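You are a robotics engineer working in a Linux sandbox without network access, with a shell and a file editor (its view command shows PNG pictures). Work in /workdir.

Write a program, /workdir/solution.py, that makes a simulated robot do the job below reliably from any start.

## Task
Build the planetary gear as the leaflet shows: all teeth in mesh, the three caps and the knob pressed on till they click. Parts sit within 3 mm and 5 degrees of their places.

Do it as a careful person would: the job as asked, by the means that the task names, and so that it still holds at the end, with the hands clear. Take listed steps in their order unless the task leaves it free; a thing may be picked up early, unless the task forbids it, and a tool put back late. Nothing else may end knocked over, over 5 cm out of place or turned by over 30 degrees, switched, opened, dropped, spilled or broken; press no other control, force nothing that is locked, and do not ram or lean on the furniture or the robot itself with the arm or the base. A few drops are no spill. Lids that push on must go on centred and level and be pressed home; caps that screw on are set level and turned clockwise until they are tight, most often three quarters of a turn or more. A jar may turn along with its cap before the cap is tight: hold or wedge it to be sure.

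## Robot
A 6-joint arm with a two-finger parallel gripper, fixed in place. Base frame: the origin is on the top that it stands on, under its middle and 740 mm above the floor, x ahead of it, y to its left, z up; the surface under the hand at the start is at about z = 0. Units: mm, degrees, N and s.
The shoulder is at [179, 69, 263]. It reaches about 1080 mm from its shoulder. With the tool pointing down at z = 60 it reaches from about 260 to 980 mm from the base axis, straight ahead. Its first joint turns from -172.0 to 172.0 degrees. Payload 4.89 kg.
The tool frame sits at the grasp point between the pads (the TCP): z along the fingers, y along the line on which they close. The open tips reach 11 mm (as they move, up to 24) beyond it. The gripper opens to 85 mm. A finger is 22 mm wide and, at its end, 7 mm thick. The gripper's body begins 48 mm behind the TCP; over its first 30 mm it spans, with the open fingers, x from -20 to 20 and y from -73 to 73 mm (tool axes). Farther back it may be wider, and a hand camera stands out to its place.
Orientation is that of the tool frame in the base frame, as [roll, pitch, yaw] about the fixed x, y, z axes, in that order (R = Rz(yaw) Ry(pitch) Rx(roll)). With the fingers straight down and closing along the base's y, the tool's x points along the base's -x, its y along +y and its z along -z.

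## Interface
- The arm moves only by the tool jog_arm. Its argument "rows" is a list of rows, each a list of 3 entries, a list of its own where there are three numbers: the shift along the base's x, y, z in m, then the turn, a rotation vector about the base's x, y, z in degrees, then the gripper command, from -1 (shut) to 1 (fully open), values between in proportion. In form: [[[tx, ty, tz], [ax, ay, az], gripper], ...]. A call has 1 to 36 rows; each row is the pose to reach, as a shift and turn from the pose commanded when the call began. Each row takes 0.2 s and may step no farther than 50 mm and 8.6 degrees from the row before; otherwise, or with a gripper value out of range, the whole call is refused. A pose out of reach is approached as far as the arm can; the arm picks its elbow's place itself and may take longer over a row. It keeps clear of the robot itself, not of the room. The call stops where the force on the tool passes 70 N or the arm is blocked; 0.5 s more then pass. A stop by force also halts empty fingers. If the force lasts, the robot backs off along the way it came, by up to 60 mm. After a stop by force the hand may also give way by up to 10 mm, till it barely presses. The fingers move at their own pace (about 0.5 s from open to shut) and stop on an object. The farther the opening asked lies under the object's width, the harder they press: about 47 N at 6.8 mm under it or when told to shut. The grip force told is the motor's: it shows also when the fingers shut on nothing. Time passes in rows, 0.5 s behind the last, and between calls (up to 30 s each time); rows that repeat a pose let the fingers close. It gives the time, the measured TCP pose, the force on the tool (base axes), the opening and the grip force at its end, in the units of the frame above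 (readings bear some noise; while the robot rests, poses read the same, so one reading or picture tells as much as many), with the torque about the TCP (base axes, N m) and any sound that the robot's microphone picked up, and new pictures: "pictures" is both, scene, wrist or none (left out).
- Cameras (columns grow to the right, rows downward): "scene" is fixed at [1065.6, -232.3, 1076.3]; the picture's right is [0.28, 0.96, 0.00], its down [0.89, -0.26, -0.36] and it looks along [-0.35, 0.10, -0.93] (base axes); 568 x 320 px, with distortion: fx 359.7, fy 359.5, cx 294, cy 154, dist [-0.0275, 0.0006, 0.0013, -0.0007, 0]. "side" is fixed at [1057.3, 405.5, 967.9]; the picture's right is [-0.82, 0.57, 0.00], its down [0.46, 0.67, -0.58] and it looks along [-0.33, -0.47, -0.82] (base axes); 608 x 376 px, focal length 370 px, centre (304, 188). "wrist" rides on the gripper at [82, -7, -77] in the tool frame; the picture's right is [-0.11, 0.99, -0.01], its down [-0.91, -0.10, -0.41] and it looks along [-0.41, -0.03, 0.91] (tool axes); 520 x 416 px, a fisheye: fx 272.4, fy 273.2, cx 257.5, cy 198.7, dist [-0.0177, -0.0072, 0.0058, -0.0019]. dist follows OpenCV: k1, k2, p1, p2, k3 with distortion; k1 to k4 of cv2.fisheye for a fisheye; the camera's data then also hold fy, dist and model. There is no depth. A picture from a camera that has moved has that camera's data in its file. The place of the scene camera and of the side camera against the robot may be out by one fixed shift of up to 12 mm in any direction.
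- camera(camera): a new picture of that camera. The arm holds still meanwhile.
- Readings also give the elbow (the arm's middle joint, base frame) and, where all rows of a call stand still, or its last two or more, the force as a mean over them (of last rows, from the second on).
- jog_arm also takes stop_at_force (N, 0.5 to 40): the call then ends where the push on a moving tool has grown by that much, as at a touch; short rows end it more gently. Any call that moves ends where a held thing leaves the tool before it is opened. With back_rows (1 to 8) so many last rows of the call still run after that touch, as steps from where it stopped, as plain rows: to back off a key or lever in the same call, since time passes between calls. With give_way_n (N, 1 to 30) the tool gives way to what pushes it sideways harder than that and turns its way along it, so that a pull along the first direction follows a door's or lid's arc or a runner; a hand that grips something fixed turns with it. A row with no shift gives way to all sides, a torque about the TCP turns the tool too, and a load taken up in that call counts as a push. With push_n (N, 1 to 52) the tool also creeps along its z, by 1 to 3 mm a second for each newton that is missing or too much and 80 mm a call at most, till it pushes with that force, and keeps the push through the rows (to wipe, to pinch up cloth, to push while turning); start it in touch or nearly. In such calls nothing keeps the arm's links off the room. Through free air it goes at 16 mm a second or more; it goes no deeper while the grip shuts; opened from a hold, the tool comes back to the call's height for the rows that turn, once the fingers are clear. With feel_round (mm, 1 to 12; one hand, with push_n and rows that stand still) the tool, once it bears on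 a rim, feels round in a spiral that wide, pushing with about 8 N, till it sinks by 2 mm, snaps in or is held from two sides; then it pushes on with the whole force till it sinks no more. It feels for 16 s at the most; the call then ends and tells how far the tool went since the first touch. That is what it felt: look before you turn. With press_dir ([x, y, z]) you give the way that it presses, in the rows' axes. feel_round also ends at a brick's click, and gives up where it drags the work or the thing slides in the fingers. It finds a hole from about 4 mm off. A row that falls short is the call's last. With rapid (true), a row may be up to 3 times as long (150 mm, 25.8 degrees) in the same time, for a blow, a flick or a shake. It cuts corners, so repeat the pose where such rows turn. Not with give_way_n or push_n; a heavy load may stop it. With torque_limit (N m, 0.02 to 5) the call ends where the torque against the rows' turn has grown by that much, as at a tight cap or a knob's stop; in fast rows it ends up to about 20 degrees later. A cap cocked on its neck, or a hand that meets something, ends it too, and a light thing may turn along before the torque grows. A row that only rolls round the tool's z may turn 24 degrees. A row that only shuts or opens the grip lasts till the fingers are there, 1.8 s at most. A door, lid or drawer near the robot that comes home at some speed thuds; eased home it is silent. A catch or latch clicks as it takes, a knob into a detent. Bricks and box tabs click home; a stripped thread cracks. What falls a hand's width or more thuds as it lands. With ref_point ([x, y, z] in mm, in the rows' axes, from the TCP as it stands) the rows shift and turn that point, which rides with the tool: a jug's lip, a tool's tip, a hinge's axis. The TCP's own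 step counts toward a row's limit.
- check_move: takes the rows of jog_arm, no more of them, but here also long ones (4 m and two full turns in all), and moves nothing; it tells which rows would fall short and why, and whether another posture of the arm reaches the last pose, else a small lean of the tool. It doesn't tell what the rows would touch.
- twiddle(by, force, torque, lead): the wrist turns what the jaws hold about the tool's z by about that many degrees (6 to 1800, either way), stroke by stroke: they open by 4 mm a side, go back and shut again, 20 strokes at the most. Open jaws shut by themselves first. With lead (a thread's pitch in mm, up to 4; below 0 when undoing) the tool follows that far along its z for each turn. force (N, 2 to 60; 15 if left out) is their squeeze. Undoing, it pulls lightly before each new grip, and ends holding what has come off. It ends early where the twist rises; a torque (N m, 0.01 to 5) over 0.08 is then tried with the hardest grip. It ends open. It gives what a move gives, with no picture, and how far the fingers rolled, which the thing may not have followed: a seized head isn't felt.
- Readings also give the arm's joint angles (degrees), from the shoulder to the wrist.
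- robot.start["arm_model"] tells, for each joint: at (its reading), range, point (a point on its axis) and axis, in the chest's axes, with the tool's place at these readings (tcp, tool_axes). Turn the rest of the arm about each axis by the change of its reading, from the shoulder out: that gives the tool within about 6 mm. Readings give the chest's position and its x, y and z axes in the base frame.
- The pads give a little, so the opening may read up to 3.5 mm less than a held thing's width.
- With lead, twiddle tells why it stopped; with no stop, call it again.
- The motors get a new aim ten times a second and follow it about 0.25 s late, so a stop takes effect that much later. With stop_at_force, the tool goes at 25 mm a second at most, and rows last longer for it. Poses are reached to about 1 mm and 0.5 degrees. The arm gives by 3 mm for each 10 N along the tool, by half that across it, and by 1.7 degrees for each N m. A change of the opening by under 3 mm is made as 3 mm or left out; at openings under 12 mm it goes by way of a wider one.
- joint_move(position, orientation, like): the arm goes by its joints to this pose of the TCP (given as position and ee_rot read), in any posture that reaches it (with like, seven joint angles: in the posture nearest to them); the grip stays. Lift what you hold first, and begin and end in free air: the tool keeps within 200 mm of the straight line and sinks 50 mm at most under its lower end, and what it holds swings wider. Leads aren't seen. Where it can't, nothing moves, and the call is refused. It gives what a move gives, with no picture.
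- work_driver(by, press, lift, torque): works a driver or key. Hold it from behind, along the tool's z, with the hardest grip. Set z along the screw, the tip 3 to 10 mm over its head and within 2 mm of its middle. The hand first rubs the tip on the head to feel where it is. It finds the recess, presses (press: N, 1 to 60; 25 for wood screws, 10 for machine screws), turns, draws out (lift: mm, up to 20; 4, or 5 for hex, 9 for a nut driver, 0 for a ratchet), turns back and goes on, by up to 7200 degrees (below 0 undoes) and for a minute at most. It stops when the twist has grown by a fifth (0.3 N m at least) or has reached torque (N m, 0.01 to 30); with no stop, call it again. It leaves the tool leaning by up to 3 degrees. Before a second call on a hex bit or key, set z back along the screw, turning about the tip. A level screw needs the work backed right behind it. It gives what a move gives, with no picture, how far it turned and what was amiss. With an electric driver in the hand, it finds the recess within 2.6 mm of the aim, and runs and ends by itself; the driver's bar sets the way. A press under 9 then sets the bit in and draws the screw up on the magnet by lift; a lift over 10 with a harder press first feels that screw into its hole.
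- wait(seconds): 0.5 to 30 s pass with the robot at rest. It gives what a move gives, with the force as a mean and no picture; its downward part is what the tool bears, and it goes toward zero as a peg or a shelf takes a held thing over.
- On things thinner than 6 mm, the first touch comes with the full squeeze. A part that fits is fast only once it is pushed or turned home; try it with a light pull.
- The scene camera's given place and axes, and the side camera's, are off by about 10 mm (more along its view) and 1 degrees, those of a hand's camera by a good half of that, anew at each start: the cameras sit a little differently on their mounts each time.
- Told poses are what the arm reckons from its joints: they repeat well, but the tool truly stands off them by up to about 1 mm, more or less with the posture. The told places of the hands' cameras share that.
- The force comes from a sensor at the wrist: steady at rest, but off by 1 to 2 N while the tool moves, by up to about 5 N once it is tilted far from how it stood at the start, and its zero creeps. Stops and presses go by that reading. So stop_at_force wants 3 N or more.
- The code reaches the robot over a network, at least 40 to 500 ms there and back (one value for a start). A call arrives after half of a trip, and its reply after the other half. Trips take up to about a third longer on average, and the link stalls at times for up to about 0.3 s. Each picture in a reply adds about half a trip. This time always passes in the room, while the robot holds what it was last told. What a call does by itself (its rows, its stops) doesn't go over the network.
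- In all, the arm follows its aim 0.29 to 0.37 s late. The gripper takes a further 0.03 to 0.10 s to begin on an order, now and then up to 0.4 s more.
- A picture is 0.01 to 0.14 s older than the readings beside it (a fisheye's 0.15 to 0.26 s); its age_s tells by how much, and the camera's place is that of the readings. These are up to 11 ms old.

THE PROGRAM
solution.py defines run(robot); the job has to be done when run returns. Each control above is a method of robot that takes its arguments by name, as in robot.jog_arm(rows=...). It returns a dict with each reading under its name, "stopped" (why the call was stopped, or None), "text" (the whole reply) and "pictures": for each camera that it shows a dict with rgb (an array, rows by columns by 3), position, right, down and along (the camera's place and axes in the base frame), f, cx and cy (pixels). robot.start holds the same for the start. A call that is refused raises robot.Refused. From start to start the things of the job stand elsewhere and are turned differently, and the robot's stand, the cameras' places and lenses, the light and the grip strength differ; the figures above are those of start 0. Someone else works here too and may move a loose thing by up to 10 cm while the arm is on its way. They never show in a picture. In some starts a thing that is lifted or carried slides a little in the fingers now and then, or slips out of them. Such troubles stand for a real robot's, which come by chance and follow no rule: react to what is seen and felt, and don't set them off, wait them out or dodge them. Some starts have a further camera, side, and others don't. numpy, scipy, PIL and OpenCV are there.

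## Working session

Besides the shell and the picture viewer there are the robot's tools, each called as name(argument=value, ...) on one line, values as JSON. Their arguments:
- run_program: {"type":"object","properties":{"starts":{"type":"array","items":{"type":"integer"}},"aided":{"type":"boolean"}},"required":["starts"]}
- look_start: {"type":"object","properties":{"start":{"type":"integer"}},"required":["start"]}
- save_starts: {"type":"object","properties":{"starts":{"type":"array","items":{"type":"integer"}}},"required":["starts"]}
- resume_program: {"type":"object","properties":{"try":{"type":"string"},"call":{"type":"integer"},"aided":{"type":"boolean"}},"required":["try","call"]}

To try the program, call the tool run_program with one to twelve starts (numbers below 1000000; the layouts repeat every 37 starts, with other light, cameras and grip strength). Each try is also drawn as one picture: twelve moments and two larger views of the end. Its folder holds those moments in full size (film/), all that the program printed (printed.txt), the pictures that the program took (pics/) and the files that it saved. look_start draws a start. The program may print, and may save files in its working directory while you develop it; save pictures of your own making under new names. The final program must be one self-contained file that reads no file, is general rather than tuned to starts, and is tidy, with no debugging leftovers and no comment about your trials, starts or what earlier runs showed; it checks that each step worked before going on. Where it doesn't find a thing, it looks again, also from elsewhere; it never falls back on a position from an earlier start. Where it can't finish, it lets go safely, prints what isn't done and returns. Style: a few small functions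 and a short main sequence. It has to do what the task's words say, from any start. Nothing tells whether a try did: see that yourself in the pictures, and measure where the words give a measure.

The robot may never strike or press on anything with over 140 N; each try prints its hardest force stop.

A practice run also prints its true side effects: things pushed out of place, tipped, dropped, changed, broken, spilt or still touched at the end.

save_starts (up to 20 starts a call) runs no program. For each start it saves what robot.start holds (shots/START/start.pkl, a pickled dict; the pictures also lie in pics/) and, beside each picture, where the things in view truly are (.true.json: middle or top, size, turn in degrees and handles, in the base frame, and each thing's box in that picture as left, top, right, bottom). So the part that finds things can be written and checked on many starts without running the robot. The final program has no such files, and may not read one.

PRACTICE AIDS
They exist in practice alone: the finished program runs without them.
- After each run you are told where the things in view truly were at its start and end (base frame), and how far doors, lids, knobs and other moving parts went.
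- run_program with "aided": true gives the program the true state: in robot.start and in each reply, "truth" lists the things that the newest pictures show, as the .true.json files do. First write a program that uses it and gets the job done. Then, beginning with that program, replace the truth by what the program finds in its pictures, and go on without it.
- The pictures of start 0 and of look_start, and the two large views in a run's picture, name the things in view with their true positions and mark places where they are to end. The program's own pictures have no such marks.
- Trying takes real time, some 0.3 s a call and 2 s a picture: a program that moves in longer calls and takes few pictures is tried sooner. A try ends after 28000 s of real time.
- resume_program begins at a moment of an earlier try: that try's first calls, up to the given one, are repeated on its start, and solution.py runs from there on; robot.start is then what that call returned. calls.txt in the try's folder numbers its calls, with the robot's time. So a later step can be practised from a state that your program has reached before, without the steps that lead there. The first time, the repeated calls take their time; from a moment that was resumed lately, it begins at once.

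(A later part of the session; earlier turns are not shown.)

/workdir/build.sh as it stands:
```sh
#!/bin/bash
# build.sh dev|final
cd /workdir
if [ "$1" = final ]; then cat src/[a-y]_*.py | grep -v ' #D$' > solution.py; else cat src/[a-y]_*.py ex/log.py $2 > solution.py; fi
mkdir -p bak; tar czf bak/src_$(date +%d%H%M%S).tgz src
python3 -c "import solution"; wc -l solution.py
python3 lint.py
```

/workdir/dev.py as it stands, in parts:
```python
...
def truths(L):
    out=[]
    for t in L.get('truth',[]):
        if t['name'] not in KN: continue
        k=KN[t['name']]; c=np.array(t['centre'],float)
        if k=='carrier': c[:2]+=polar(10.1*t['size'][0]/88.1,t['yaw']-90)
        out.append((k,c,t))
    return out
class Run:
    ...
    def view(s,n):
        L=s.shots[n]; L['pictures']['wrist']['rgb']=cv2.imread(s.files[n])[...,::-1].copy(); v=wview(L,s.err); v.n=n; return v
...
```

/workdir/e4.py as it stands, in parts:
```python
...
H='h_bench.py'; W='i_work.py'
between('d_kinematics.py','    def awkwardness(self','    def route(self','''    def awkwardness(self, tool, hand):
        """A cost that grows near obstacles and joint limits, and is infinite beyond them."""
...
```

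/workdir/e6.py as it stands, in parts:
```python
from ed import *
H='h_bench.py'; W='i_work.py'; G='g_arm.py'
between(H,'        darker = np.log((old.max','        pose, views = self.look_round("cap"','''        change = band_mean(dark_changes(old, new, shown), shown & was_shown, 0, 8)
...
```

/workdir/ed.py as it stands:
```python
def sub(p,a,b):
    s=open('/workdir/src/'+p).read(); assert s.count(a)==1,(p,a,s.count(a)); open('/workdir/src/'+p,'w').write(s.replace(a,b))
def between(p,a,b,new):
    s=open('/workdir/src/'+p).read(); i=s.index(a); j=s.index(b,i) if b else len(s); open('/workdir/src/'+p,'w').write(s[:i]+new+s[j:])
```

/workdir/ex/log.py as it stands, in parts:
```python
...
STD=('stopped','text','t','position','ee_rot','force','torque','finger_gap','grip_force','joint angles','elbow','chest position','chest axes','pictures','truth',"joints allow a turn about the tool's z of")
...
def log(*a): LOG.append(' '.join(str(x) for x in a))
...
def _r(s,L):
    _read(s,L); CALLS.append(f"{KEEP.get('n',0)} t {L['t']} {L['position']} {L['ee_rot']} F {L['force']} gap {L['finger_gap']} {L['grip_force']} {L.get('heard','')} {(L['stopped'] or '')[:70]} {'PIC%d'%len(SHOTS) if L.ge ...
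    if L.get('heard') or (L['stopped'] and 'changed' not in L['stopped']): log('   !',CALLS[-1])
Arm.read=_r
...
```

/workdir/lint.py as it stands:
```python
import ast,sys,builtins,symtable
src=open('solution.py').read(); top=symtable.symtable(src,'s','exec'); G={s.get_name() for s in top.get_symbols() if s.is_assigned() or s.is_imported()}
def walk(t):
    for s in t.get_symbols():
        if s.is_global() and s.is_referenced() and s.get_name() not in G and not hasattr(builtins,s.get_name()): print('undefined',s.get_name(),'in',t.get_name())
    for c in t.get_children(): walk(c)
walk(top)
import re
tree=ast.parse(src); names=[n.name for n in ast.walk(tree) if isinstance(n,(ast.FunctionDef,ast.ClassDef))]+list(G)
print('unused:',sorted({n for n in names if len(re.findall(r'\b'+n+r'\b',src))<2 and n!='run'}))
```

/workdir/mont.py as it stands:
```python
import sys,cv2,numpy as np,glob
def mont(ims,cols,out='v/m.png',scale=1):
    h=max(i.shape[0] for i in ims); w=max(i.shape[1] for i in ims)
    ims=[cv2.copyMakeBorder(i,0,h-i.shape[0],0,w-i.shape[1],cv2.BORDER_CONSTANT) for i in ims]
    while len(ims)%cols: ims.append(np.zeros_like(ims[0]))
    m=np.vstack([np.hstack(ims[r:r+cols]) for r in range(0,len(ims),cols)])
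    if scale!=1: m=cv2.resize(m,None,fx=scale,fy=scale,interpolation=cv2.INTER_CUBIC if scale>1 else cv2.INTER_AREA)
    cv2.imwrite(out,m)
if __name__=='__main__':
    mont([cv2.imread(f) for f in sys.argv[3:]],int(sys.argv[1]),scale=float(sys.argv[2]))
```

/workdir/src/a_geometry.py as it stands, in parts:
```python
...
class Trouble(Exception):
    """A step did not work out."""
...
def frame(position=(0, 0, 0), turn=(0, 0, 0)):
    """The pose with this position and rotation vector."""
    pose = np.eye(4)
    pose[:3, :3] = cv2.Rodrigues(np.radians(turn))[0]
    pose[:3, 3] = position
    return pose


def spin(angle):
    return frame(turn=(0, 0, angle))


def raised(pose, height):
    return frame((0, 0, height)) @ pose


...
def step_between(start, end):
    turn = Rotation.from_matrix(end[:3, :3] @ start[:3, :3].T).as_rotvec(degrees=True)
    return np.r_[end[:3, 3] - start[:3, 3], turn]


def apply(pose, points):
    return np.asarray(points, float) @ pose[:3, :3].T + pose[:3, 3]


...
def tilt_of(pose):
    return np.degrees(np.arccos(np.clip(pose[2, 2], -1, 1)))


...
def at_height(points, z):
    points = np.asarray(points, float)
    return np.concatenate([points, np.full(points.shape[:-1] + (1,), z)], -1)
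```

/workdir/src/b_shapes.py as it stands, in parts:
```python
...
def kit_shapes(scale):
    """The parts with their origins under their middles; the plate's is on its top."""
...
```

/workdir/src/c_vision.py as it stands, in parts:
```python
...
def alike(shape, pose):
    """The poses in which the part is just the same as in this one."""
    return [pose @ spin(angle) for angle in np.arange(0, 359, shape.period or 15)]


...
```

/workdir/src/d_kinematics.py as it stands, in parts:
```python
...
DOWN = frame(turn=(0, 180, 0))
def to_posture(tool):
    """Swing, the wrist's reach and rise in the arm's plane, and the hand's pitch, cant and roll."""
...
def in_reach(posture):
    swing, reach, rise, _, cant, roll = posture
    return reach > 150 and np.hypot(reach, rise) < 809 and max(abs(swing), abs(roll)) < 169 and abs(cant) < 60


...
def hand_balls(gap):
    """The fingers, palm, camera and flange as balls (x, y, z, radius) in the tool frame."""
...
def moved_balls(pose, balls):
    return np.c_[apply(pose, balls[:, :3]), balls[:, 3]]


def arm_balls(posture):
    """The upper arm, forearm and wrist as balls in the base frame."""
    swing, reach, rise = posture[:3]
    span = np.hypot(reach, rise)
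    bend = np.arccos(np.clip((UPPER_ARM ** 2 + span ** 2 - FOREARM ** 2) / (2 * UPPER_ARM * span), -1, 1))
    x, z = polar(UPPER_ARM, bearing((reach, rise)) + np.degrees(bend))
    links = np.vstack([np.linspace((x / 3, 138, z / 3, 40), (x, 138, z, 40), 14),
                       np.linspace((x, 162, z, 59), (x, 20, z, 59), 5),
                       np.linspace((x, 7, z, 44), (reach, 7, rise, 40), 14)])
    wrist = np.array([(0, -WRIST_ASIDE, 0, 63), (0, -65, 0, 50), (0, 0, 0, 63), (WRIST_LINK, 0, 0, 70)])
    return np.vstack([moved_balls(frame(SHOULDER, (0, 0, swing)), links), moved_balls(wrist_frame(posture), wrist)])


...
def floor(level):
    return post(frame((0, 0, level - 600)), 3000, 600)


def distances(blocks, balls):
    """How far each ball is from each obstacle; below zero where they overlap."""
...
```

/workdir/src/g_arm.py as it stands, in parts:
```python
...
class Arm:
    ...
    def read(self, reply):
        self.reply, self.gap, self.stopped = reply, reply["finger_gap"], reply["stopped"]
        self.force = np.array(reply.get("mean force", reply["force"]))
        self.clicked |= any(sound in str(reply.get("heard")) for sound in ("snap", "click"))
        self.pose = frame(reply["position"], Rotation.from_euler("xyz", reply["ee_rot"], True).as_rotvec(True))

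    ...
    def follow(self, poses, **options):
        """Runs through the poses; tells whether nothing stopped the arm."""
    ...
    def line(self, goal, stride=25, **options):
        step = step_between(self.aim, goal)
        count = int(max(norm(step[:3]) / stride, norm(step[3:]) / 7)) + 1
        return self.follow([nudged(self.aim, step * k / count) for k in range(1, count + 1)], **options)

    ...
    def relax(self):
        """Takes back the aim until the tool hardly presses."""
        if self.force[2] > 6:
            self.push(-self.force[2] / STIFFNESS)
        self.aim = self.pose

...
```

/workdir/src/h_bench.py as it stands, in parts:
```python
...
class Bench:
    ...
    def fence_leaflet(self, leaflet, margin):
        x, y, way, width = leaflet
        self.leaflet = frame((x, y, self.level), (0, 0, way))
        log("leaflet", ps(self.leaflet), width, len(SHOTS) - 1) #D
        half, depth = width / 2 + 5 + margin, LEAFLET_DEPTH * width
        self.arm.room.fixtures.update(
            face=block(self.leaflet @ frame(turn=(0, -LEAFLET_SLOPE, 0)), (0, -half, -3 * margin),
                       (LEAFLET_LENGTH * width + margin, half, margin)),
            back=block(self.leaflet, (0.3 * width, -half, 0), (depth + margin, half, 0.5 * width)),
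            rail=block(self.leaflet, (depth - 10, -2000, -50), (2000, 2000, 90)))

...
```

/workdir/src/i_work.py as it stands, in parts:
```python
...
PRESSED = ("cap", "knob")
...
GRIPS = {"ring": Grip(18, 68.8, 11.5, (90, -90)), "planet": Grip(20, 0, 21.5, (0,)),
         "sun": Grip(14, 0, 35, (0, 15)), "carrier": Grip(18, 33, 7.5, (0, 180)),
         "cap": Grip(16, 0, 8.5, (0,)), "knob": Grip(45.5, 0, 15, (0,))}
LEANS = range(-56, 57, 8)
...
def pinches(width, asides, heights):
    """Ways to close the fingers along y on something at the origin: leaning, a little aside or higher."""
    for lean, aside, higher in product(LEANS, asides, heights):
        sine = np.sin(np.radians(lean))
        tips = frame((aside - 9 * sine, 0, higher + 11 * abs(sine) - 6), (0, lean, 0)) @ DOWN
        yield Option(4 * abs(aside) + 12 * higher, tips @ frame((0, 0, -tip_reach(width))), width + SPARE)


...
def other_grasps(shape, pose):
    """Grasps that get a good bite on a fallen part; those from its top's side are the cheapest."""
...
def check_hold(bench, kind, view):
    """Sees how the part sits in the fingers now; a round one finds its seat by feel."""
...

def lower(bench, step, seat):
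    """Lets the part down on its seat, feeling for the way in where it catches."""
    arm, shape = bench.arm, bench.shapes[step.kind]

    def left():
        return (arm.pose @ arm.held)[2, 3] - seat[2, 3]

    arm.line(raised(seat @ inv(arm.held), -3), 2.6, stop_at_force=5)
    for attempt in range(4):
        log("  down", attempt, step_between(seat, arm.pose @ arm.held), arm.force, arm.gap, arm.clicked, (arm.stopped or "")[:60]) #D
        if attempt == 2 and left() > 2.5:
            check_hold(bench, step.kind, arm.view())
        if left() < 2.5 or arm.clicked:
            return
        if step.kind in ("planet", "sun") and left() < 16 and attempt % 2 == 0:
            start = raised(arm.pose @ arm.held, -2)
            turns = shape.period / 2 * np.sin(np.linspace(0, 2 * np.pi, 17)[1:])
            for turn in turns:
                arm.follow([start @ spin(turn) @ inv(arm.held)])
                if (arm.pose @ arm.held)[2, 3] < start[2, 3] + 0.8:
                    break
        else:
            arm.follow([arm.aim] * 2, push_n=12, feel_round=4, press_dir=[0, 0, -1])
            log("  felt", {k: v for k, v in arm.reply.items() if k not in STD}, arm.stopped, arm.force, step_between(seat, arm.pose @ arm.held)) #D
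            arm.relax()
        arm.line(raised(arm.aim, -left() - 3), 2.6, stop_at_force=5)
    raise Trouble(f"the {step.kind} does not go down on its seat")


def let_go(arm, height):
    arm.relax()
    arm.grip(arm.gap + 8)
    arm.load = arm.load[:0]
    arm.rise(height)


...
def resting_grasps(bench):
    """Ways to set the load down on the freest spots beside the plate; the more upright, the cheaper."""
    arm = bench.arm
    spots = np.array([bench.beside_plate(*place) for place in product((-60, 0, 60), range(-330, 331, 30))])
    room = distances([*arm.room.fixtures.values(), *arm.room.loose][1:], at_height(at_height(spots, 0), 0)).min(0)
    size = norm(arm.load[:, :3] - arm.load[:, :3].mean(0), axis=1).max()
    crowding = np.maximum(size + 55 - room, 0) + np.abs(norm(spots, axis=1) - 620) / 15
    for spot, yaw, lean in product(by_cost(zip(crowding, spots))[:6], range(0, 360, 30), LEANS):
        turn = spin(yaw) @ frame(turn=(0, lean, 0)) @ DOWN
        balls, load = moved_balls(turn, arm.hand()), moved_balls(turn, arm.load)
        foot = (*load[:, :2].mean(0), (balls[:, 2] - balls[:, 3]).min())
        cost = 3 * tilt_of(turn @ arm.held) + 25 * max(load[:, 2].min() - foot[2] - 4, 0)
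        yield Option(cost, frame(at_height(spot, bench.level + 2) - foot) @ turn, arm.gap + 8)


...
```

```bash
cd /workdir && python3 - <<'E'
from ed import *
sub('d_kinematics.py','''                       np.linspace((x, 162, z, 59), (x, 20, z, 59), 5),''','''                       (x, 195, z, 83), np.linspace((x, 162, z, 59), (x, 20, z, 59), 5),''')
sub('d_kinematics.py','"""The upper arm, forearm and wrist as balls','"""The upper arm, elbow, forearm and wrist as balls')
E
cat > t4.py <<'E'
from dev import *
import dev
for s in map(int,sys.argv[1:]):
  for d in sorted(glob.glob(f'runs/*_start{s}'))[::-1][:4 if s==34 else 1]:
    r=d[5:]; R=Run(r); names=list(R.fixtures); F=list(R.fixtures.values())
    for k,c,t in {(k,tuple(c.round())):(k,c,t) for L in R.shots[:10] for k,c,t in truths(L)}.values():
        if k=='leaflet': continue
        pose=frame((*c[:2],R.level),(0,0,t['yaw']-90)); *sz,ways=GRIPS[k]; w,out,up=np.multiply(sz,R.scale); res=[(99,'none')]
        for cost,p,gap in sorted(pinches(w,(0,-6,6),(0,4.5)),key=lambda o:o[0]+tilt_of(o[1]@DOWN)):
            for way,st in product(ways,alike(R.shapes[k],pose)):
                T=st@frame((out,0,up),(0,0,way))@p; q=to_posture(T)
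                if in_reach(q):
                    H=distances(F,moved_balls(T,hand_balls(gap))); A=distances(F,arm_balls(q))
                    if H.min()>0: res.append((-min(H[1:].min()+8,A.min()),f"cost {cost:.0f} lean {tilt_of(T@DOWN):.0f} {q.round()} hand {H[1:].min():.1f} {names[1+H[1:].min(1).argmin()]} arm {A.min():.0f} {names[A.min(1).argmin()]} {A.min(0).argmin()}"))
            if min(res)[0]<-22: break
        else: print(r,k,c[:2].round(),min(res)[1])
E
(OMP_NUM_THREADS=1 python3 t4.py $(seq 0 17) > o1.txt &  OMP_NUM_THREADS=1 python3 t4.py $(seq 18 36) > o2.txt; wait); cat o1.txt o2.txt
```

```text
023_start1 knob [910. 557.] cost 78 lean 40 [  25.  760. -112.   40.    3.   -3.] hand 180.6 face arm 20 face 14
020_start6 planet [ 89. 157.] cost 24 lean 56 [ 67. 291. -14. -53. -22. -16.] hand 12.6 stand arm 43 column 0
020_start6 cap [341. 611.] cost 78 lean 48 [  60.  431. -146.   45.  -18. -163.] hand 11.5 plate arm 52 plate 36
024_start7 carrier [ -26. -267.] cost 24 lean 56 [-85. 234. -74. -22. -53. -63.] hand 12.7 stand arm 27 stand 34
024_start7 knob [ 183. -707.] cost 78 lean 48 [ -78.  540. -120.   28.  -41. -130.] hand 12.5 plate arm 63 column 0
023_start13 cap [776. 358.] cost 78 lean 40 [ 28. 790. -17. -22. -34. 126.] hand 11.8 plate arm 49 face 14
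024_start15 planet [830. 688.] cost 78 lean 40 [ 31. 775. -97.  38.  13. -16.] hand 158.5 plate arm 19 face 18
024_start15 knob [931. 525.] cost 78 lean 40 [  22.  760. -108.   40.    5.   -6.] hand 38.1 plate arm 12 face 14
024_start18 planet [901. 568.] cost 78 lean 40 [ 22. 760. -94.  37.  17. -21.] hand 79.1 plate arm 14 face 14
024_start18 cap [646. 187.] cost 78 lean 48 [-14. 474. -45. -15.  46.  69.] hand 8.5 plate arm 51 column 0
020_start19 cap [790. 115.] cost 78 lean 24 [  1. 547. -57.  23.  -8.  19.] hand 13.3 plate arm 56 column 0
020_start19 cap [782. 303.] cost 78 lean 24 [ 13. 583. -59.  24.  -2.   4.] hand 13.1 plate arm 59 column 0
015_start32 ring [ 675. -133.] cost 54 lean 40 [  -8.  512.  -91.   24.  -33. -129.] hand 12.6 bench arm 58 column 0
015_start32 carrier [756. 566.] cost 54 lean 40 [  25.  608. -116.   38.   15.  -19.] hand 8.4 bench arm 49 face 36
015_start32 cap [662.  18.] cost 54 lean 40 [  1. 618.  -7. -28. -30. -43.] hand 9.4 bench arm 57 column 0
015_start32 cap [711.  57.] cost 54 lean 40 [   7.  498.  -83.   17.  -37. -117.] hand 9.4 bench arm 43 face 36
015_start32 cap [619.  50.] cost 54 lean 40 [  1. 616.   4. -35. -21. -27.] hand 9.4 bench arm 56 column 0
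015_start33 ring [ 457. -206.] cost 54 lean 40 [ -21.  349.  -80.   19.  -36. -120.] hand 12.6 bench arm 50 column 0
015_start33 carrier [ 395. -894.] cost 54 lean 40 [ -71.  797.  -90.   23.  -34. -127.] hand 8.3 bench arm 51 face 37
015_start33 cap [ 296. -378.] cost 54 lean 40 [ -55.  305.  -71.   12.  -38. -109.] hand 9.3 bench arm 49 column 0
015_start33 cap [ 272. -314.] cost 54 lean 40 [ -53.  226.  -77.   16.  -37. -115.] hand 9.3 bench arm 35 stand 34
015_start33 cap [ 358. -380.] cost 54 lean 40 [ -49.  331.  -77.   15.  -37. -115.] hand 9.3 bench arm 50 column 0
023_start34 cap [ 770. -118.] cost 78 lean 40 [-14. 790.  12. -37. -17. -21.] hand 11.8 plate arm 30 face 5
023_start34 cap [ 962. -410.] cost 78 lean 40 [ -36.  733. -109.   38.   14.  163.] hand 120.2 plate arm 6 face 3
019_start34 cap [ 770. -118.] cost 78 lean 40 [-14. 790.  12. -37. -17. 159.] hand 11.9 plate arm 29 face 5
019_start34 cap [ 962. -410.] cost 78 lean 40 [ -36.  733. -109.   38.   14.  163.] hand 120.1 plate arm 6 face 3
016_start34 ring [ 618. -437.] cost 54 lean 40 [ -34.  597.  -82.   22.  -34. -125.] hand 11.8 bench arm 62 column 0
016_start34 carrier [702. 187.] cost 54 lean 40 [  -3.  734.   12.  -37.   15. -161.] hand 7.8 bench arm 68 column 0
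016_start34 cap [ 770. -118.] cost 78 lean 40 [ -29.  475. -101.   32.   25.  145.] hand 8.8 bench arm 24 face 34
016_start34 cap [ 962. -410.] cost 78 lean 40 [ -36.  733. -109.   38.   14.  -17.] hand 8.8 bench arm 9 face 3
016_start34 cap [ 807. -427.] cost 54 lean 40 [ -28.  712.  -73.   15.  -38. -113.] hand 8.8 bench arm 33 face 3
015_start34 ring [ 618. -437.] cost 54 lean 40 [ -34.  597.  -82.   22.  -34. -125.] hand 11.8 bench arm 50 face 0
015_start34 carrier [702. 187.] cost 54 lean 40 [  -3.  734.   12.  -37.   15. -161.] hand 7.8 bench arm 68 column 0
015_start34 cap [ 770. -118.] cost 78 lean 40 [-11. 768.   6. -33. -24. -32.] hand 8.8 bench arm 39 face 5
015_start34 cap [ 962. -410.] cost 78 lean 40 [ -36.  733. -109.   38.   14.  -17.] hand 8.8 bench arm -2 face 3
015_start34 cap [ 807. -427.] cost 54 lean 40 [ -28.  712.  -73.   15.  -38. -113.] hand 8.8 bench arm 21 face 3
015_start35 ring [753. -76.] cost 54 lean 40 [  -3.  550.  -98.   29.  -29. -138.] hand 11.1 bench arm 40 face 36
015_start35 carrier [988. 286.] cost 54 lean 40 [  10.  691. -118.   40.   -3.    3.] hand 7.3 bench arm 43 face 14
015_start35 cap [ 871. -182.] cost 54 lean 40 [ -11.  673.  -83.   18.  -36. -118.] hand 8.2 bench arm 68 column 0
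015_start35 cap [936. 421.] cost 54 lean 40 [  13.  724. -111.   36.   19.  -24.] hand 8.2 bench arm 21 face 14
015_start35 cap [988.  36.] cost 54 lean 40 [   1.  728. -103.   30.  -28.   39.] hand 8.2 bench arm 21 face 14
015_start36 ring [380.  60.] cost 54 lean 40 [  18.  185.  -97.   28.  -29. -138.] hand 12.6 bench arm 30 stand 36
015_start36 carrier [ 908. -413.] cost 54 lean 40 [ -29.  760. -107.   32.  -26.   35.] hand 8.3 bench arm 76 column 0
015_start36 cap [ 391. -108.] cost 54 lean 40 [ -14.  199.  -78.   15.  -38. -113.] hand 9.4 bench arm 52 column 0
015_start36 cap [637. -27.] cost 54 lean 40 [-33. 349. -79.  15.  37. 114.] hand 9.4 bench arm 50 column 0
015_start36 cap [ 350. -198.] cost 54 lean 40 [ -29.  229.  -64.    6.  -40. -100.] hand 9.4 bench arm 48 column 0
```

```bash
cd /workdir && python3 - <<'E'
from ed import *
sub('h_bench.py','width / 2 + 5 + margin','width / 2 + 2 + margin')
between('i_work.py','def lower(','def let_go(','''def twist_into_mesh(arm, period):
    """Turns the held gear to and fro by half a tooth, pressing lightly, until it sinks."""
    start = raised(arm.pose @ arm.held, -2)
    for turn in period / 2 * np.sin(np.linspace(0, 2 * np.pi, 17)[1:]):
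        arm.follow([start @ spin(turn) @ inv(arm.held)])
        if (arm.pose @ arm.held)[2, 3] < start[2, 3] + 0.8:
            break


def lower(bench, step, seat):
    """Lets the part down on its seat, feeling for the way in where it catches."""
    arm = bench.arm

    def left():
        return (arm.pose @ arm.held)[2, 3] - seat[2, 3]

    def is_down():
        log("  down", step_between(seat, arm.pose @ arm.held), arm.force, arm.gap, arm.clicked, (arm.stopped or "")[:60]) #D
        return arm.clicked or left() < (6 if step.kind in PRESSED else 2.5)

    arm.line(raised(seat @ inv(arm.held), -3), 2.6, stop_at_force=5)
    for attempt in range(4):
        if attempt == 2 and not is_down():
            check_hold(bench, step.kind, arm.view())
        if is_down():
            return
        if step.kind in ("planet", "sun") and left() < 16 and attempt % 2 == 0:
            twist_into_mesh(arm, bench.shapes[step.kind].period)
        else:
            arm.follow([arm.aim] * 2, push_n=12, feel_round=4, press_dir=[0, 0, -1])
            log("  felt", {k: v for k, v in arm.reply.items() if k not in STD}, arm.stopped, arm.force, step_between(seat, arm.pose @ arm.held)) #D
            arm.relax()
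        arm.line(raised(arm.aim, -left() - 3), 2.6, stop_at_force=5)
    if not is_down():
        raise Trouble(f"the {step.kind} does not go down on its seat")


''')
E
cat > t1.py <<'E'
from dev import *
import re
for sc in (.94,1,1.06):
    S=kit_shapes(sc)['cap']; pose=frame((600,0,S.height),(180,0,0)); O=sorted(other_grasps(S,pose),key=lambda o:o[0]+ (lambda g:1e9 if g<0 else 30*np.exp(-g/3))(distances([floor(-.5)],moved_balls(o[1],hand_balls(o[2]))).min()))
    o=O[0]; held=inv(o.tool)@pose; load=moved_balls(held,at_height(S.some_rims,2)); hand=np.vstack([hand_balls(16*sc),load]); print(sc,round(o.cost),apply(held,(0,0,S.height/2)))
    for lean in LEANS:
        turn=frame(turn=(0,lean,0))@DOWN; b,l=moved_balls(turn,hand),moved_balls(turn,load)
        if tilt_of(turn@held)<120: print('  ',lean,round(tilt_of(turn@held)),round(l[:,2].min()-(b[:,2]-b[:,3]).min(),1))
from collections import Counter
C=Counter()
for f in glob.glob('runs/02[1-4]*/log.txt'):
    t=None;k=None
    for l in open(f):
        if l.startswith('STEP'): k=l.split("'")[1]
        if l.startswith('  aside'): t=float(l.split()[-1])
        if l.startswith('  part') and t is not None and 'TRUE' in l:
            a=float(l.split()[-1]); C[k,int(round((t-4)/8)*8+4),'up' if a<20 else 'down' if a>160 else 'lying']+=1; t=None
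for k in sorted(C): print(k,C[k],end='; ')
E
python3 t1.py
```

```text
0.94 486 [-6.76  0.   19.73]
   -56 68 35.4
   -48 76 16.4
   -40 84 5.5
   -32 92 4.4
   -24 100 2.0
   -16 108 2.0
   -8 116 2.0
1 486 [-6.76  0.   19.71]
   -56 68 34.8
   -48 76 15.8
   -40 84 5.0
   -32 92 3.9
   -24 100 2.0
   -16 108 2.0
   -8 116 2.0
1.06 486 [-6.76 -0.   19.69]
   -56 68 34.2
   -48 76 15.3
   -40 84 4.5
   -32 92 3.4
   -24 100 2.0
   -16 108 2.0
   -8 116 2.0
('cap', 4, 'up') 28; ('cap', 12, 'down') 1; ('cap', 12, 'up') 6; ('cap', 20, 'up') 4; ('cap', 28, 'down') 1; ('cap', 28, 'up') 1; ('cap', 36, 'up') 1; ('cap', 68, 'lying') 1; ('cap', 76, 'lying') 1; ('cap', 84, 'down') 7; ('cap', 84, 'lying') 2; ('cap', 92, 'lying') 15; ('cap', 92, 'up') 10; ('cap', 108, 'up') 1; ('knob', 4, 'up') 5; ('knob', 68, 'up') 1; ('knob', 76, 'up') 4; ('knob', 84, 'lying') 2; ('planet', 44, 'up') 1; ('planet', 52, 'up') 1; ('planet', 76, 'lying') 1; ('ring', 4, 'up') 1; ('sun', 4, 'up') 3; ('sun', 12, 'up') 2; ('sun', 20, 'up') 4; ('sun', 28, 'up') 1; ('sun', 84, 'lying') 1; 
```

```bash
cd /workdir && python3 - <<'E'
from ed import *
sub('i_work.py','25 * max(load[:, 2].min() - foot[2] - 4, 0)','35 * max(load[:, 2].min() - foot[2] - 3.5, 0)')
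E
python3 - <<'E'
s=open('/workdir/ex/log.py').read()
s=s.replace("    if L.get('heard') or","    P=[v for k,v in L.items() if 'hardest' in k]\n    if P and P!=KEEP.get('P'): KEEP['P']=P; log('   PRESS',P,CALLS[-1]); print('ARM PRESS',P,L['t'])\n    if L.get('heard') or")
open('/workdir/ex/log.py','w').write(s)
E
./build.sh dev
```

```text
1500 solution.py
unused: ['__getattr__']
```

run_program(starts=[52,71,55,46,44,43,75,72,50,76,62,45], aided=true)

```text
start 52: the program ran to its end; ended at 499 s after 310 calls; force stops 0; side effects: none; picture: runs/025_start52/film.png
truly, at the start (base frame, mm): ring gear middle [698.0, -48.0, 3.0], turned -147.0 degrees; planet gear middle [579.0, 457.0, 9.0], turned -34.0 degrees; planet gear middle [780.0, 568.0, 9.0], turned 53.0 degrees; planet gear middle [830.0, 688.0, 9.0], turned 45.0 degrees; sun gear middle [863.0, 174.0, 31.0], turned -5.0 degrees; planet carrier middle [599.0, 611.0, 1.0], turned -142.0 degrees; axle cap middle [938.0, 104.0, 4.0], turned 62.0 degrees; axle cap middle [877.0, 327.0, 4.0], turned -92.0 degrees; axle cap middle [704.0, 129.0, 4.0], turned -13.0 degrees; drive knob middle [931.0, 525.0, 8.0], turned 0.0 degrees; gear leaflet middle [445.0, 171.0, 122.0], turned 88.0 degrees
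truly, at the end (base frame, mm): ring gear middle [732.0, 300.0, 15.0], turned 20.0 degrees; planet gear middle [690.0, 299.0, 22.0], turned -69.0 degrees; planet gear middle [754.0, 265.0, 22.0], turned 76.0 degrees; planet gear middle [752.0, 337.0, 22.0], turned -92.0 degrees; sun gear middle [732.0, 300.0, 43.0], turned 15.0 degrees; planet carrier middle [738.0, 291.0, 41.0], turned -148.0 degrees; axle cap middle [752.0, 337.0, 54.0], turned 49.0 degrees; axle cap middle [690.0, 299.0, 54.0], turned 44.0 degrees; axle cap middle [754.0, 264.0, 54.0], turned -25.0 degrees; drive knob middle [732.0, 300.0, 80.0], turned 79.0 degrees; gear leaflet middle [445.0, 171.0, 122.0], turned 88.0 degrees
The planetary gear is built.

start 71: the program ran to its end; ended at 604 s after 353 calls; force stops 0; side effects: none; picture: runs/025_start71/film.png
truly, at the start (base frame, mm): ring gear middle [618.0, -437.0, 4.0], turned -79.0 degrees; planet gear middle [642.0, 1.0, 10.0], turned 146.0 degrees; planet gear middle [915.0, -20.0, 10.0], turned 137.0 degrees; planet gear middle [597.0, -60.0, 10.0], turned -60.0 degrees; sun gear middle [526.0, -242.0, 31.0], turned -35.0 degrees; planet carrier middle [693.0, 192.0, 2.0], turned 63.0 degrees; axle cap middle [770.0, -118.0, 5.0], turned 103.0 degrees; axle cap middle [962.0, -410.0, 5.0], turned 136.0 degrees; axle cap middle [807.0, -427.0, 5.0], turned -100.0 degrees; drive knob middle [773.0, 129.0, 9.0], turned -55.0 degrees; gear leaflet middle [372.0, -194.0, 135.0], turned 88.0 degrees
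truly, at the end (base frame, mm): ring gear middle [663.0, -208.0, 16.0], turned -31.0 degrees; planet gear middle [682.0, -243.0, 22.0], turned 61.0 degrees; planet gear middle [683.0, -173.0, 22.0], turned 131.0 degrees; planet gear middle [622.0, -207.0, 22.0], turned -109.0 degrees; sun gear middle [663.0, -208.0, 43.0], turned 28.0 degrees; planet carrier middle [668.0, -199.0, 40.0], turned -31.0 degrees; axle cap middle [622.0, -207.0, 54.0], turned 87.0 degrees; axle cap middle [683.0, -174.0, 54.0], turned 25.0 degrees; axle cap middle [682.0, -243.0, 54.0], turned 3.0 degrees; drive knob middle [663.0, -208.0, 79.0], turned -70.0 degrees; gear leaflet middle [372.0, -194.0, 135.0], turned 88.0 degrees
Going on with the carrier: the part slipped out of the fingers.
The planetary gear is built.

start 55: the program ran to its end; ended at 622 s after 324 calls; force stops 0; side effects: none; picture: runs/025_start55/film.png
truly, at the start (base frame, mm): ring gear middle [668.0, -95.0, 5.0], turned 45.0 degrees; planet gear middle [730.0, 449.0, 11.0], turned 109.0 degrees; planet gear middle [629.0, 752.0, 11.0], turned 66.0 degrees; planet gear middle [900.0, 568.0, 11.0], turned 67.0 degrees; sun gear middle [779.0, 146.0, 31.0], turned -167.0 degrees; planet carrier middle [436.0, 624.0, 3.0], turned 23.0 degrees; axle cap middle [646.0, 187.0, 6.0], turned -90.0 degrees; axle cap middle [571.0, 417.0, 6.0], turned -42.0 degrees; axle cap middle [833.0, 28.0, 6.0], turned -141.0 degrees; drive knob middle [616.0, 155.0, 10.0], turned 133.0 degrees
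truly, at the end (base frame, mm): ring gear middle [664.0, 288.0, 17.0], turned 155.0 degrees; planet gear middle [625.0, 288.0, 23.0], turned 48.0 degrees; planet gear middle [683.0, 323.0, 23.0], turned 48.0 degrees; planet gear middle [685.0, 255.0, 23.0], turned 119.0 degrees; sun gear middle [665.0, 288.0, 43.0], turned -131.0 degrees; planet carrier middle [669.0, 297.0, 41.0], turned -30.0 degrees; axle cap middle [625.0, 288.0, 54.0], turned 167.0 degrees; axle cap middle [684.0, 254.0, 54.0], turned 2.0 degrees; axle cap middle [683.0, 323.0, 54.0], turned 179.0 degrees; drive knob middle [665.0, 288.0, 78.0], turned 166.0 degrees; gear leaflet middle [374.0, 199.0, 135.0], turned 92.0 degrees
The planetary gear is built.

start 46: the program ran to its end; ended at 762 s after 345 calls; force stops 0; side effects: none; picture: runs/025_start46/film.png
truly, at the start (base frame, mm): ring gear middle [691.0, -7.0, 2.0], turned 90.0 degrees; planet gear middle [848.0, 583.0, 8.0], turned -150.0 degrees; planet gear middle [883.0, -185.0, 8.0], turned 174.0 degrees; planet gear middle [910.0, 425.0, 8.0], turned 174.0 degrees; sun gear middle [882.0, 93.0, 29.0], turned -49.0 degrees; planet carrier middle [602.0, 618.0, 0.0], turned 172.0 degrees; axle cap middle [915.0, 260.0, 3.0], turned 45.0 degrees; axle cap middle [975.0, -39.0, 3.0], turned -29.0 degrees; axle cap middle [882.0, 371.0, 3.0], turned -126.0 degrees; drive knob middle [949.0, 354.0, 7.0], turned -149.0 degrees; gear leaflet middle [470.0, 256.0, 138.0], turned 85.0 degrees
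truly, at the end (base frame, mm): ring gear middle [748.0, 235.0, 14.0], turned 142.0 degrees; planet gear middle [765.0, 198.0, 20.0], turned -97.0 degrees; planet gear middle [770.0, 268.0, 20.0], turned 142.0 degrees; planet gear middle [708.0, 237.0, 20.0], turned -98.0 degrees; sun gear middle [748.0, 235.0, 41.0], turned -23.0 degrees; planet carrier middle [752.0, 225.0, 38.0], turned -154.0 degrees; axle cap middle [708.0, 238.0, 52.0], turned 176.0 degrees; axle cap middle [770.0, 267.0, 52.0], turned -110.0 degrees; axle cap middle [765.0, 198.0, 52.0], turned -173.0 degrees; drive knob middle [748.0, 235.0, 77.0], turned -76.0 degrees; gear leaflet middle [470.0, 256.0, 138.0], turned 85.0 degrees
Going on with the ring: the ring seems to have moved.
The planetary gear is built.

start 44: the program ran to its end; ended at 720 s after 369 calls; force stops 0; side effects: none; picture: runs/025_start44/film.png
truly, at the start (base frame, mm): ring gear middle [427.0, -794.0, 0.0], turned -60.0 degrees; planet gear middle [210.0, -345.0, 5.0], turned 164.0 degrees; planet gear middle [30.0, -608.0, 5.0], turned -37.0 degrees; planet gear middle [57.0, -489.0, 5.0], turned -151.0 degrees; sun gear middle [149.0, -470.0, 25.0], turned 168.0 degrees; planet carrier middle [-23.0, -276.0, -2.0], turned -161.0 degrees; axle cap middle [289.0, -829.0, 0.0], turned -153.0 degrees; axle cap middle [290.0, -723.0, 0.0], turned 20.0 degrees; axle cap middle [344.0, -561.0, 0.0], turned -131.0 degrees; drive knob middle [183.0, -707.0, 5.0], turned -79.0 degrees
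truly, at the end (base frame, mm): ring gear middle [214.0, -591.0, 11.0], turned -75.0 degrees; planet gear middle [204.0, -554.0, 17.0], turned -149.0 degrees; planet gear middle [188.0, -619.0, 17.0], turned -5.0 degrees; planet gear middle [252.0, -601.0, 17.0], turned -78.0 degrees; sun gear middle [214.0, -591.0, 37.0], turned -174.0 degrees; planet carrier middle [224.0, -594.0, 34.0], turned -104.0 degrees; axle cap middle [204.0, -554.0, 47.0], turned 143.0 degrees; axle cap middle [252.0, -601.0, 47.0], turned 98.0 degrees; axle cap middle [187.0, -619.0, 47.0], turned -128.0 degrees; drive knob middle [214.0, -591.0, 71.0], turned -78.0 degrees; gear leaflet middle [30.0, -805.0, 124.0], turned 133.0 degrees
Going on with the planet: the arm found no clear way.
The planetary gear is built.

start 43: the program ran to its end; ended at 729 s after 339 calls; force stops 0; side effects: none; picture: runs/025_start43/film.png
truly, at the start (base frame, mm): ring gear middle [271.0, 826.0, 2.0], turned -14.0 degrees; planet gear middle [89.0, 157.0, 8.0], turned -128.0 degrees; planet gear middle [59.0, 589.0, 8.0], turned 106.0 degrees; planet gear middle [26.0, 366.0, 8.0], turned 122.0 degrees; sun gear middle [335.0, 413.0, 30.0], turned -64.0 degrees; planet carrier middle [374.0, 182.0, 0.0], turned -102.0 degrees; axle cap middle [341.0, 611.0, 3.0], turned 126.0 degrees; axle cap middle [213.0, 963.0, 3.0], turned -6.0 degrees; axle cap middle [149.0, 763.0, 3.0], turned -22.0 degrees; drive knob middle [250.0, 279.0, 7.0], turned -167.0 degrees
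truly, at the end (base frame, mm): ring gear middle [215.0, 581.0, 14.0], turned 40.0 degrees; planet gear middle [197.0, 542.0, 21.0], turned -7.0 degrees; planet gear middle [258.0, 585.0, 21.0], turned -54.0 degrees; planet gear middle [190.0, 616.0, 21.0], turned -150.0 degrees; sun gear middle [216.0, 581.0, 43.0], turned -40.0 degrees; planet carrier middle [226.0, 582.0, 40.0], turned -85.0 degrees; axle cap middle [258.0, 585.0, 55.0], turned 71.0 degrees; axle cap middle [197.0, 542.0, 55.0], turned -25.0 degrees; axle cap middle [191.0, 617.0, 55.0], turned 49.0 degrees; drive knob middle [216.0, 581.0, 82.0], turned -135.0 degrees; gear leaflet middle [494.0, 599.0, 126.0], turned -83.0 degrees
Going on with the planet: the fingers did not get hold of the part.
The planetary gear is built.

start 75: the program ran to its end; ended at 641 s after 345 calls; force stops 0; side effects: none; picture: runs/025_start75/film.png
truly, at the start (base frame, mm): ring gear middle [683.0, -172.0, 0.0], turned 49.0 degrees; planet gear middle [805.0, 622.0, 6.0], turned -87.0 degrees; planet gear middle [783.0, 319.0, 6.0], turned 43.0 degrees; planet gear middle [626.0, 331.0, 6.0], turned 61.0 degrees; sun gear middle [686.0, 33.0, 26.0], turned -141.0 degrees; planet carrier middle [674.0, 509.0, -2.0], turned 21.0 degrees; axle cap middle [899.0, 239.0, 1.0], turned -138.0 degrees; axle cap middle [761.0, 51.0, 1.0], turned -52.0 degrees; axle cap middle [872.0, 54.0, 1.0], turned -90.0 degrees; drive knob middle [910.0, 557.0, 5.0], turned -106.0 degrees
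truly, at the end (base frame, mm): ring gear middle [747.0, 187.0, 12.0], turned 91.0 degrees; planet gear middle [769.0, 220.0, 17.0], turned -121.0 degrees; planet gear middle [707.0, 190.0, 17.0], turned -50.0 degrees; planet gear middle [764.0, 151.0, 17.0], turned 71.0 degrees; sun gear middle [747.0, 187.0, 38.0], turned -113.0 degrees; planet carrier middle [752.0, 195.0, 36.0], turned -34.0 degrees; axle cap middle [764.0, 151.0, 49.0], turned -69.0 degrees; axle cap middle [707.0, 190.0, 49.0], turned -149.0 degrees; axle cap middle [769.0, 220.0, 49.0], turned -119.0 degrees; drive knob middle [747.0, 187.0, 74.0], turned -80.0 degrees; gear leaflet middle [461.0, 272.0, 124.0], turned 83.0 degrees
Going on with the planet: the planet seems to have moved.
The planetary gear is built.

start 72: the program ran to its end; ended at 542 s after 308 calls; force stops 0; side effects: none; picture: runs/025_start72/film.png
truly, at the start (base frame, mm): ring gear middle [753.0, -76.0, 0.0], turned -173.0 degrees; planet gear middle [677.0, 390.0, 6.0], turned -37.0 degrees; planet gear middle [802.0, 297.0, 6.0], turned -122.0 degrees; planet gear middle [903.0, 129.0, 6.0], turned 120.0 degrees; sun gear middle [943.0, 35.0, 25.0], turned 41.0 degrees; planet carrier middle [997.0, 287.0, -2.0], turned -84.0 degrees; axle cap middle [871.0, -182.0, 1.0], turned 176.0 degrees; axle cap middle [936.0, 421.0, 1.0], turned 163.0 degrees; axle cap middle [988.0, 36.0, 1.0], turned -75.0 degrees; drive knob middle [656.0, -221.0, 5.0], turned 106.0 degrees; gear leaflet middle [477.0, 54.0, 123.0], turned 85.0 degrees
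truly, at the end (base frame, mm): ring gear middle [764.0, 122.0, 11.0], turned -131.0 degrees; planet gear middle [786.0, 153.0, 17.0], turned 49.0 degrees; planet gear middle [781.0, 87.0, 17.0], turned 144.0 degrees; planet gear middle [726.0, 124.0, 17.0], turned 21.0 degrees; sun gear middle [765.0, 121.0, 37.0], turned 66.0 degrees; planet carrier middle [770.0, 129.0, 34.0], turned -35.0 degrees; axle cap middle [781.0, 87.0, 47.0], turned -177.0 degrees; axle cap middle [786.0, 152.0, 47.0], turned 174.0 degrees; axle cap middle [727.0, 124.0, 47.0], turned 57.0 degrees; drive knob middle [765.0, 121.0, 70.0], turned 126.0 degrees; gear leaflet middle [477.0, 54.0, 123.0], turned 85.0 degrees
The planetary gear is built.

start 50: the program ran to its end; ended at 497 s after 319 calls; force stops 0; side effects: none; picture: runs/025_start50/film.png
truly, at the start (base frame, mm): ring gear middle [625.0, -78.0, -2.0], turned 139.0 degrees; planet gear middle [769.0, 426.0, 4.0], turned -105.0 degrees; planet gear middle [885.0, 438.0, 4.0], turned 146.0 degrees; planet gear middle [863.0, 624.0, 4.0], turned -5.0 degrees; sun gear middle [781.0, 126.0, 24.0], turned -160.0 degrees; planet carrier middle [667.0, 585.0, -4.0], turned -74.0 degrees; axle cap middle [813.0, -75.0, -1.0], turned -92.0 degrees; axle cap middle [829.0, 174.0, -1.0], turned 26.0 degrees; axle cap middle [776.0, 358.0, -1.0], turned -166.0 degrees; drive knob middle [645.0, 414.0, 3.0], turned -36.0 degrees
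truly, at the end (base frame, mm): ring gear middle [704.0, 259.0, 10.0], turned 18.0 degrees; planet gear middle [666.0, 264.0, 15.0], turned -105.0 degrees; planet gear middle [719.0, 224.0, 15.0], turned -154.0 degrees; planet gear middle [727.0, 291.0, 15.0], turned -153.0 degrees; sun gear middle [704.0, 260.0, 35.0], turned -168.0 degrees; planet carrier middle [710.0, 267.0, 33.0], turned -37.0 degrees; axle cap middle [727.0, 290.0, 45.0], turned 50.0 degrees; axle cap middle [719.0, 225.0, 45.0], turned -25.0 degrees; axle cap middle [666.0, 264.0, 45.0], turned -69.0 degrees; drive knob middle [704.0, 260.0, 69.0], turned -62.0 degrees; gear leaflet middle [440.0, 304.0, 115.0], turned 80.0 degrees
The planetary gear is built.

start 76: the program ran to its end; ended at 482 s after 305 calls; force stops 0; side effects: none; picture: runs/025_start76/film.png
truly, at the start (base frame, mm): ring gear middle [766.0, -301.0, 1.0], turned 164.0 degrees; planet gear middle [82.0, -249.0, 6.0], turned -26.0 degrees; planet gear middle [931.0, -199.0, 6.0], turned 50.0 degrees; planet gear middle [336.0, -147.0, 6.0], turned 142.0 degrees; sun gear middle [538.0, -48.0, 26.0], turned 41.0 degrees; planet carrier middle [341.0, -6.0, -1.0], turned -111.0 degrees; axle cap middle [855.0, -155.0, 2.0], turned -76.0 degrees; axle cap middle [233.0, -228.0, 2.0], turned -85.0 degrees; axle cap middle [665.0, -204.0, 2.0], turned 98.0 degrees; drive knob middle [540.0, -345.0, 6.0], turned 100.0 degrees
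truly, at the end (base frame, mm): ring gear middle [515.0, -224.0, 12.0], turned -166.0 degrees; planet gear middle [484.0, -201.0, 18.0], turned 32.0 degrees; planet gear middle [550.0, -209.0, 18.0], turned 33.0 degrees; planet gear middle [510.0, -262.0, 18.0], turned 33.0 degrees; sun gear middle [515.0, -224.0, 37.0], turned 11.0 degrees; planet carrier middle [524.0, -220.0, 35.0], turned -67.0 degrees; axle cap middle [484.0, -201.0, 48.0], turned -157.0 degrees; axle cap middle [550.0, -209.0, 48.0], turned 10.0 degrees; axle cap middle [510.0, -262.0, 48.0], turned -30.0 degrees; drive knob middle [515.0, -224.0, 71.0], turned 72.0 degrees; gear leaflet middle [561.0, -509.0, 126.0], turned 173.0 degrees
The planetary gear is built.

start 62: the program ran to its end; ended at 638 s after 318 calls; force stops 0; side effects: none; picture: runs/025_start62/film.png
truly, at the start (base frame, mm): ring gear middle [589.0, 1.0, -3.0], turned 139.0 degrees; planet gear middle [763.0, 540.0, 3.0], turned -45.0 degrees; planet gear middle [633.0, 591.0, 3.0], turned 101.0 degrees; planet gear middle [847.0, 58.0, 3.0], turned -147.0 degrees; sun gear middle [768.0, 449.0, 24.0], turned -151.0 degrees; planet carrier middle [609.0, 504.0, -5.0], turned 86.0 degrees; axle cap middle [703.0, 752.0, -2.0], turned -152.0 degrees; axle cap middle [811.0, 317.0, -2.0], turned 104.0 degrees; axle cap middle [875.0, -21.0, -2.0], turned -88.0 degrees; drive knob middle [551.0, 209.0, 2.0], turned -31.0 degrees; gear leaflet middle [385.0, 401.0, 114.0], turned 91.0 degrees
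truly, at the end (base frame, mm): ring gear middle [682.0, 280.0, 9.0], turned 139.0 degrees; planet gear middle [641.0, 280.0, 15.0], turned 170.0 degrees; planet gear middle [702.0, 316.0, 15.0], turned 27.0 degrees; planet gear middle [703.0, 245.0, 15.0], turned 147.0 degrees; sun gear middle [682.0, 280.0, 36.0], turned -137.0 degrees; planet carrier middle [672.0, 281.0, 34.0], turned 91.0 degrees; axle cap middle [702.0, 316.0, 47.0], turned -154.0 degrees; axle cap middle [642.0, 280.0, 47.0], turned 53.0 degrees; axle cap middle [703.0, 245.0, 47.0], turned -120.0 degrees; drive knob middle [682.0, 280.0, 73.0], turned -25.0 degrees; gear leaflet middle [385.0, 401.0, 114.0], turned 91.0 degrees
The planetary gear is built.

start 45: the program ran to its end; ended at 582 s after 309 calls; force stops 0; side effects: none; picture: runs/025_start45/film.png
truly, at the start (base frame, mm): ring gear middle [672.0, -12.0, -2.0], turned 174.0 degrees; planet gear middle [668.0, 504.0, 5.0], turned -173.0 degrees; planet gear middle [831.0, 413.0, 5.0], turned 154.0 degrees; planet gear middle [733.0, 417.0, 5.0], turned -98.0 degrees; sun gear middle [847.0, 56.0, 27.0], turned 18.0 degrees; planet carrier middle [908.0, 194.0, -4.0], turned -64.0 degrees; axle cap middle [963.0, 56.0, 0.0], turned 124.0 degrees; axle cap middle [907.0, -26.0, 0.0], turned 103.0 degrees; axle cap middle [825.0, -10.0, 0.0], turned -107.0 degrees; drive knob middle [822.0, 640.0, 4.0], turned -104.0 degrees; gear leaflet middle [469.0, 235.0, 116.0], turned 87.0 degrees
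truly, at the end (base frame, mm): ring gear middle [745.0, 225.0, 11.0], turned 117.0 degrees; planet gear middle [768.0, 261.0, 17.0], turned 116.0 degrees; planet gear middle [765.0, 188.0, 17.0], turned 163.0 degrees; planet gear middle [703.0, 226.0, 17.0], turned -101.0 degrees; sun gear middle [746.0, 225.0, 39.0], turned 17.0 degrees; planet carrier middle [751.0, 235.0, 37.0], turned -32.0 degrees; axle cap middle [765.0, 188.0, 51.0], turned -176.0 degrees; axle cap middle [768.0, 261.0, 51.0], turned 74.0 degrees; axle cap middle [703.0, 226.0, 51.0], turned -153.0 degrees; drive knob middle [746.0, 225.0, 77.0], turned -44.0 degrees; gear leaflet middle [469.0, 235.0, 116.0], turned 87.0 degrees
The planetary gear is built.
```

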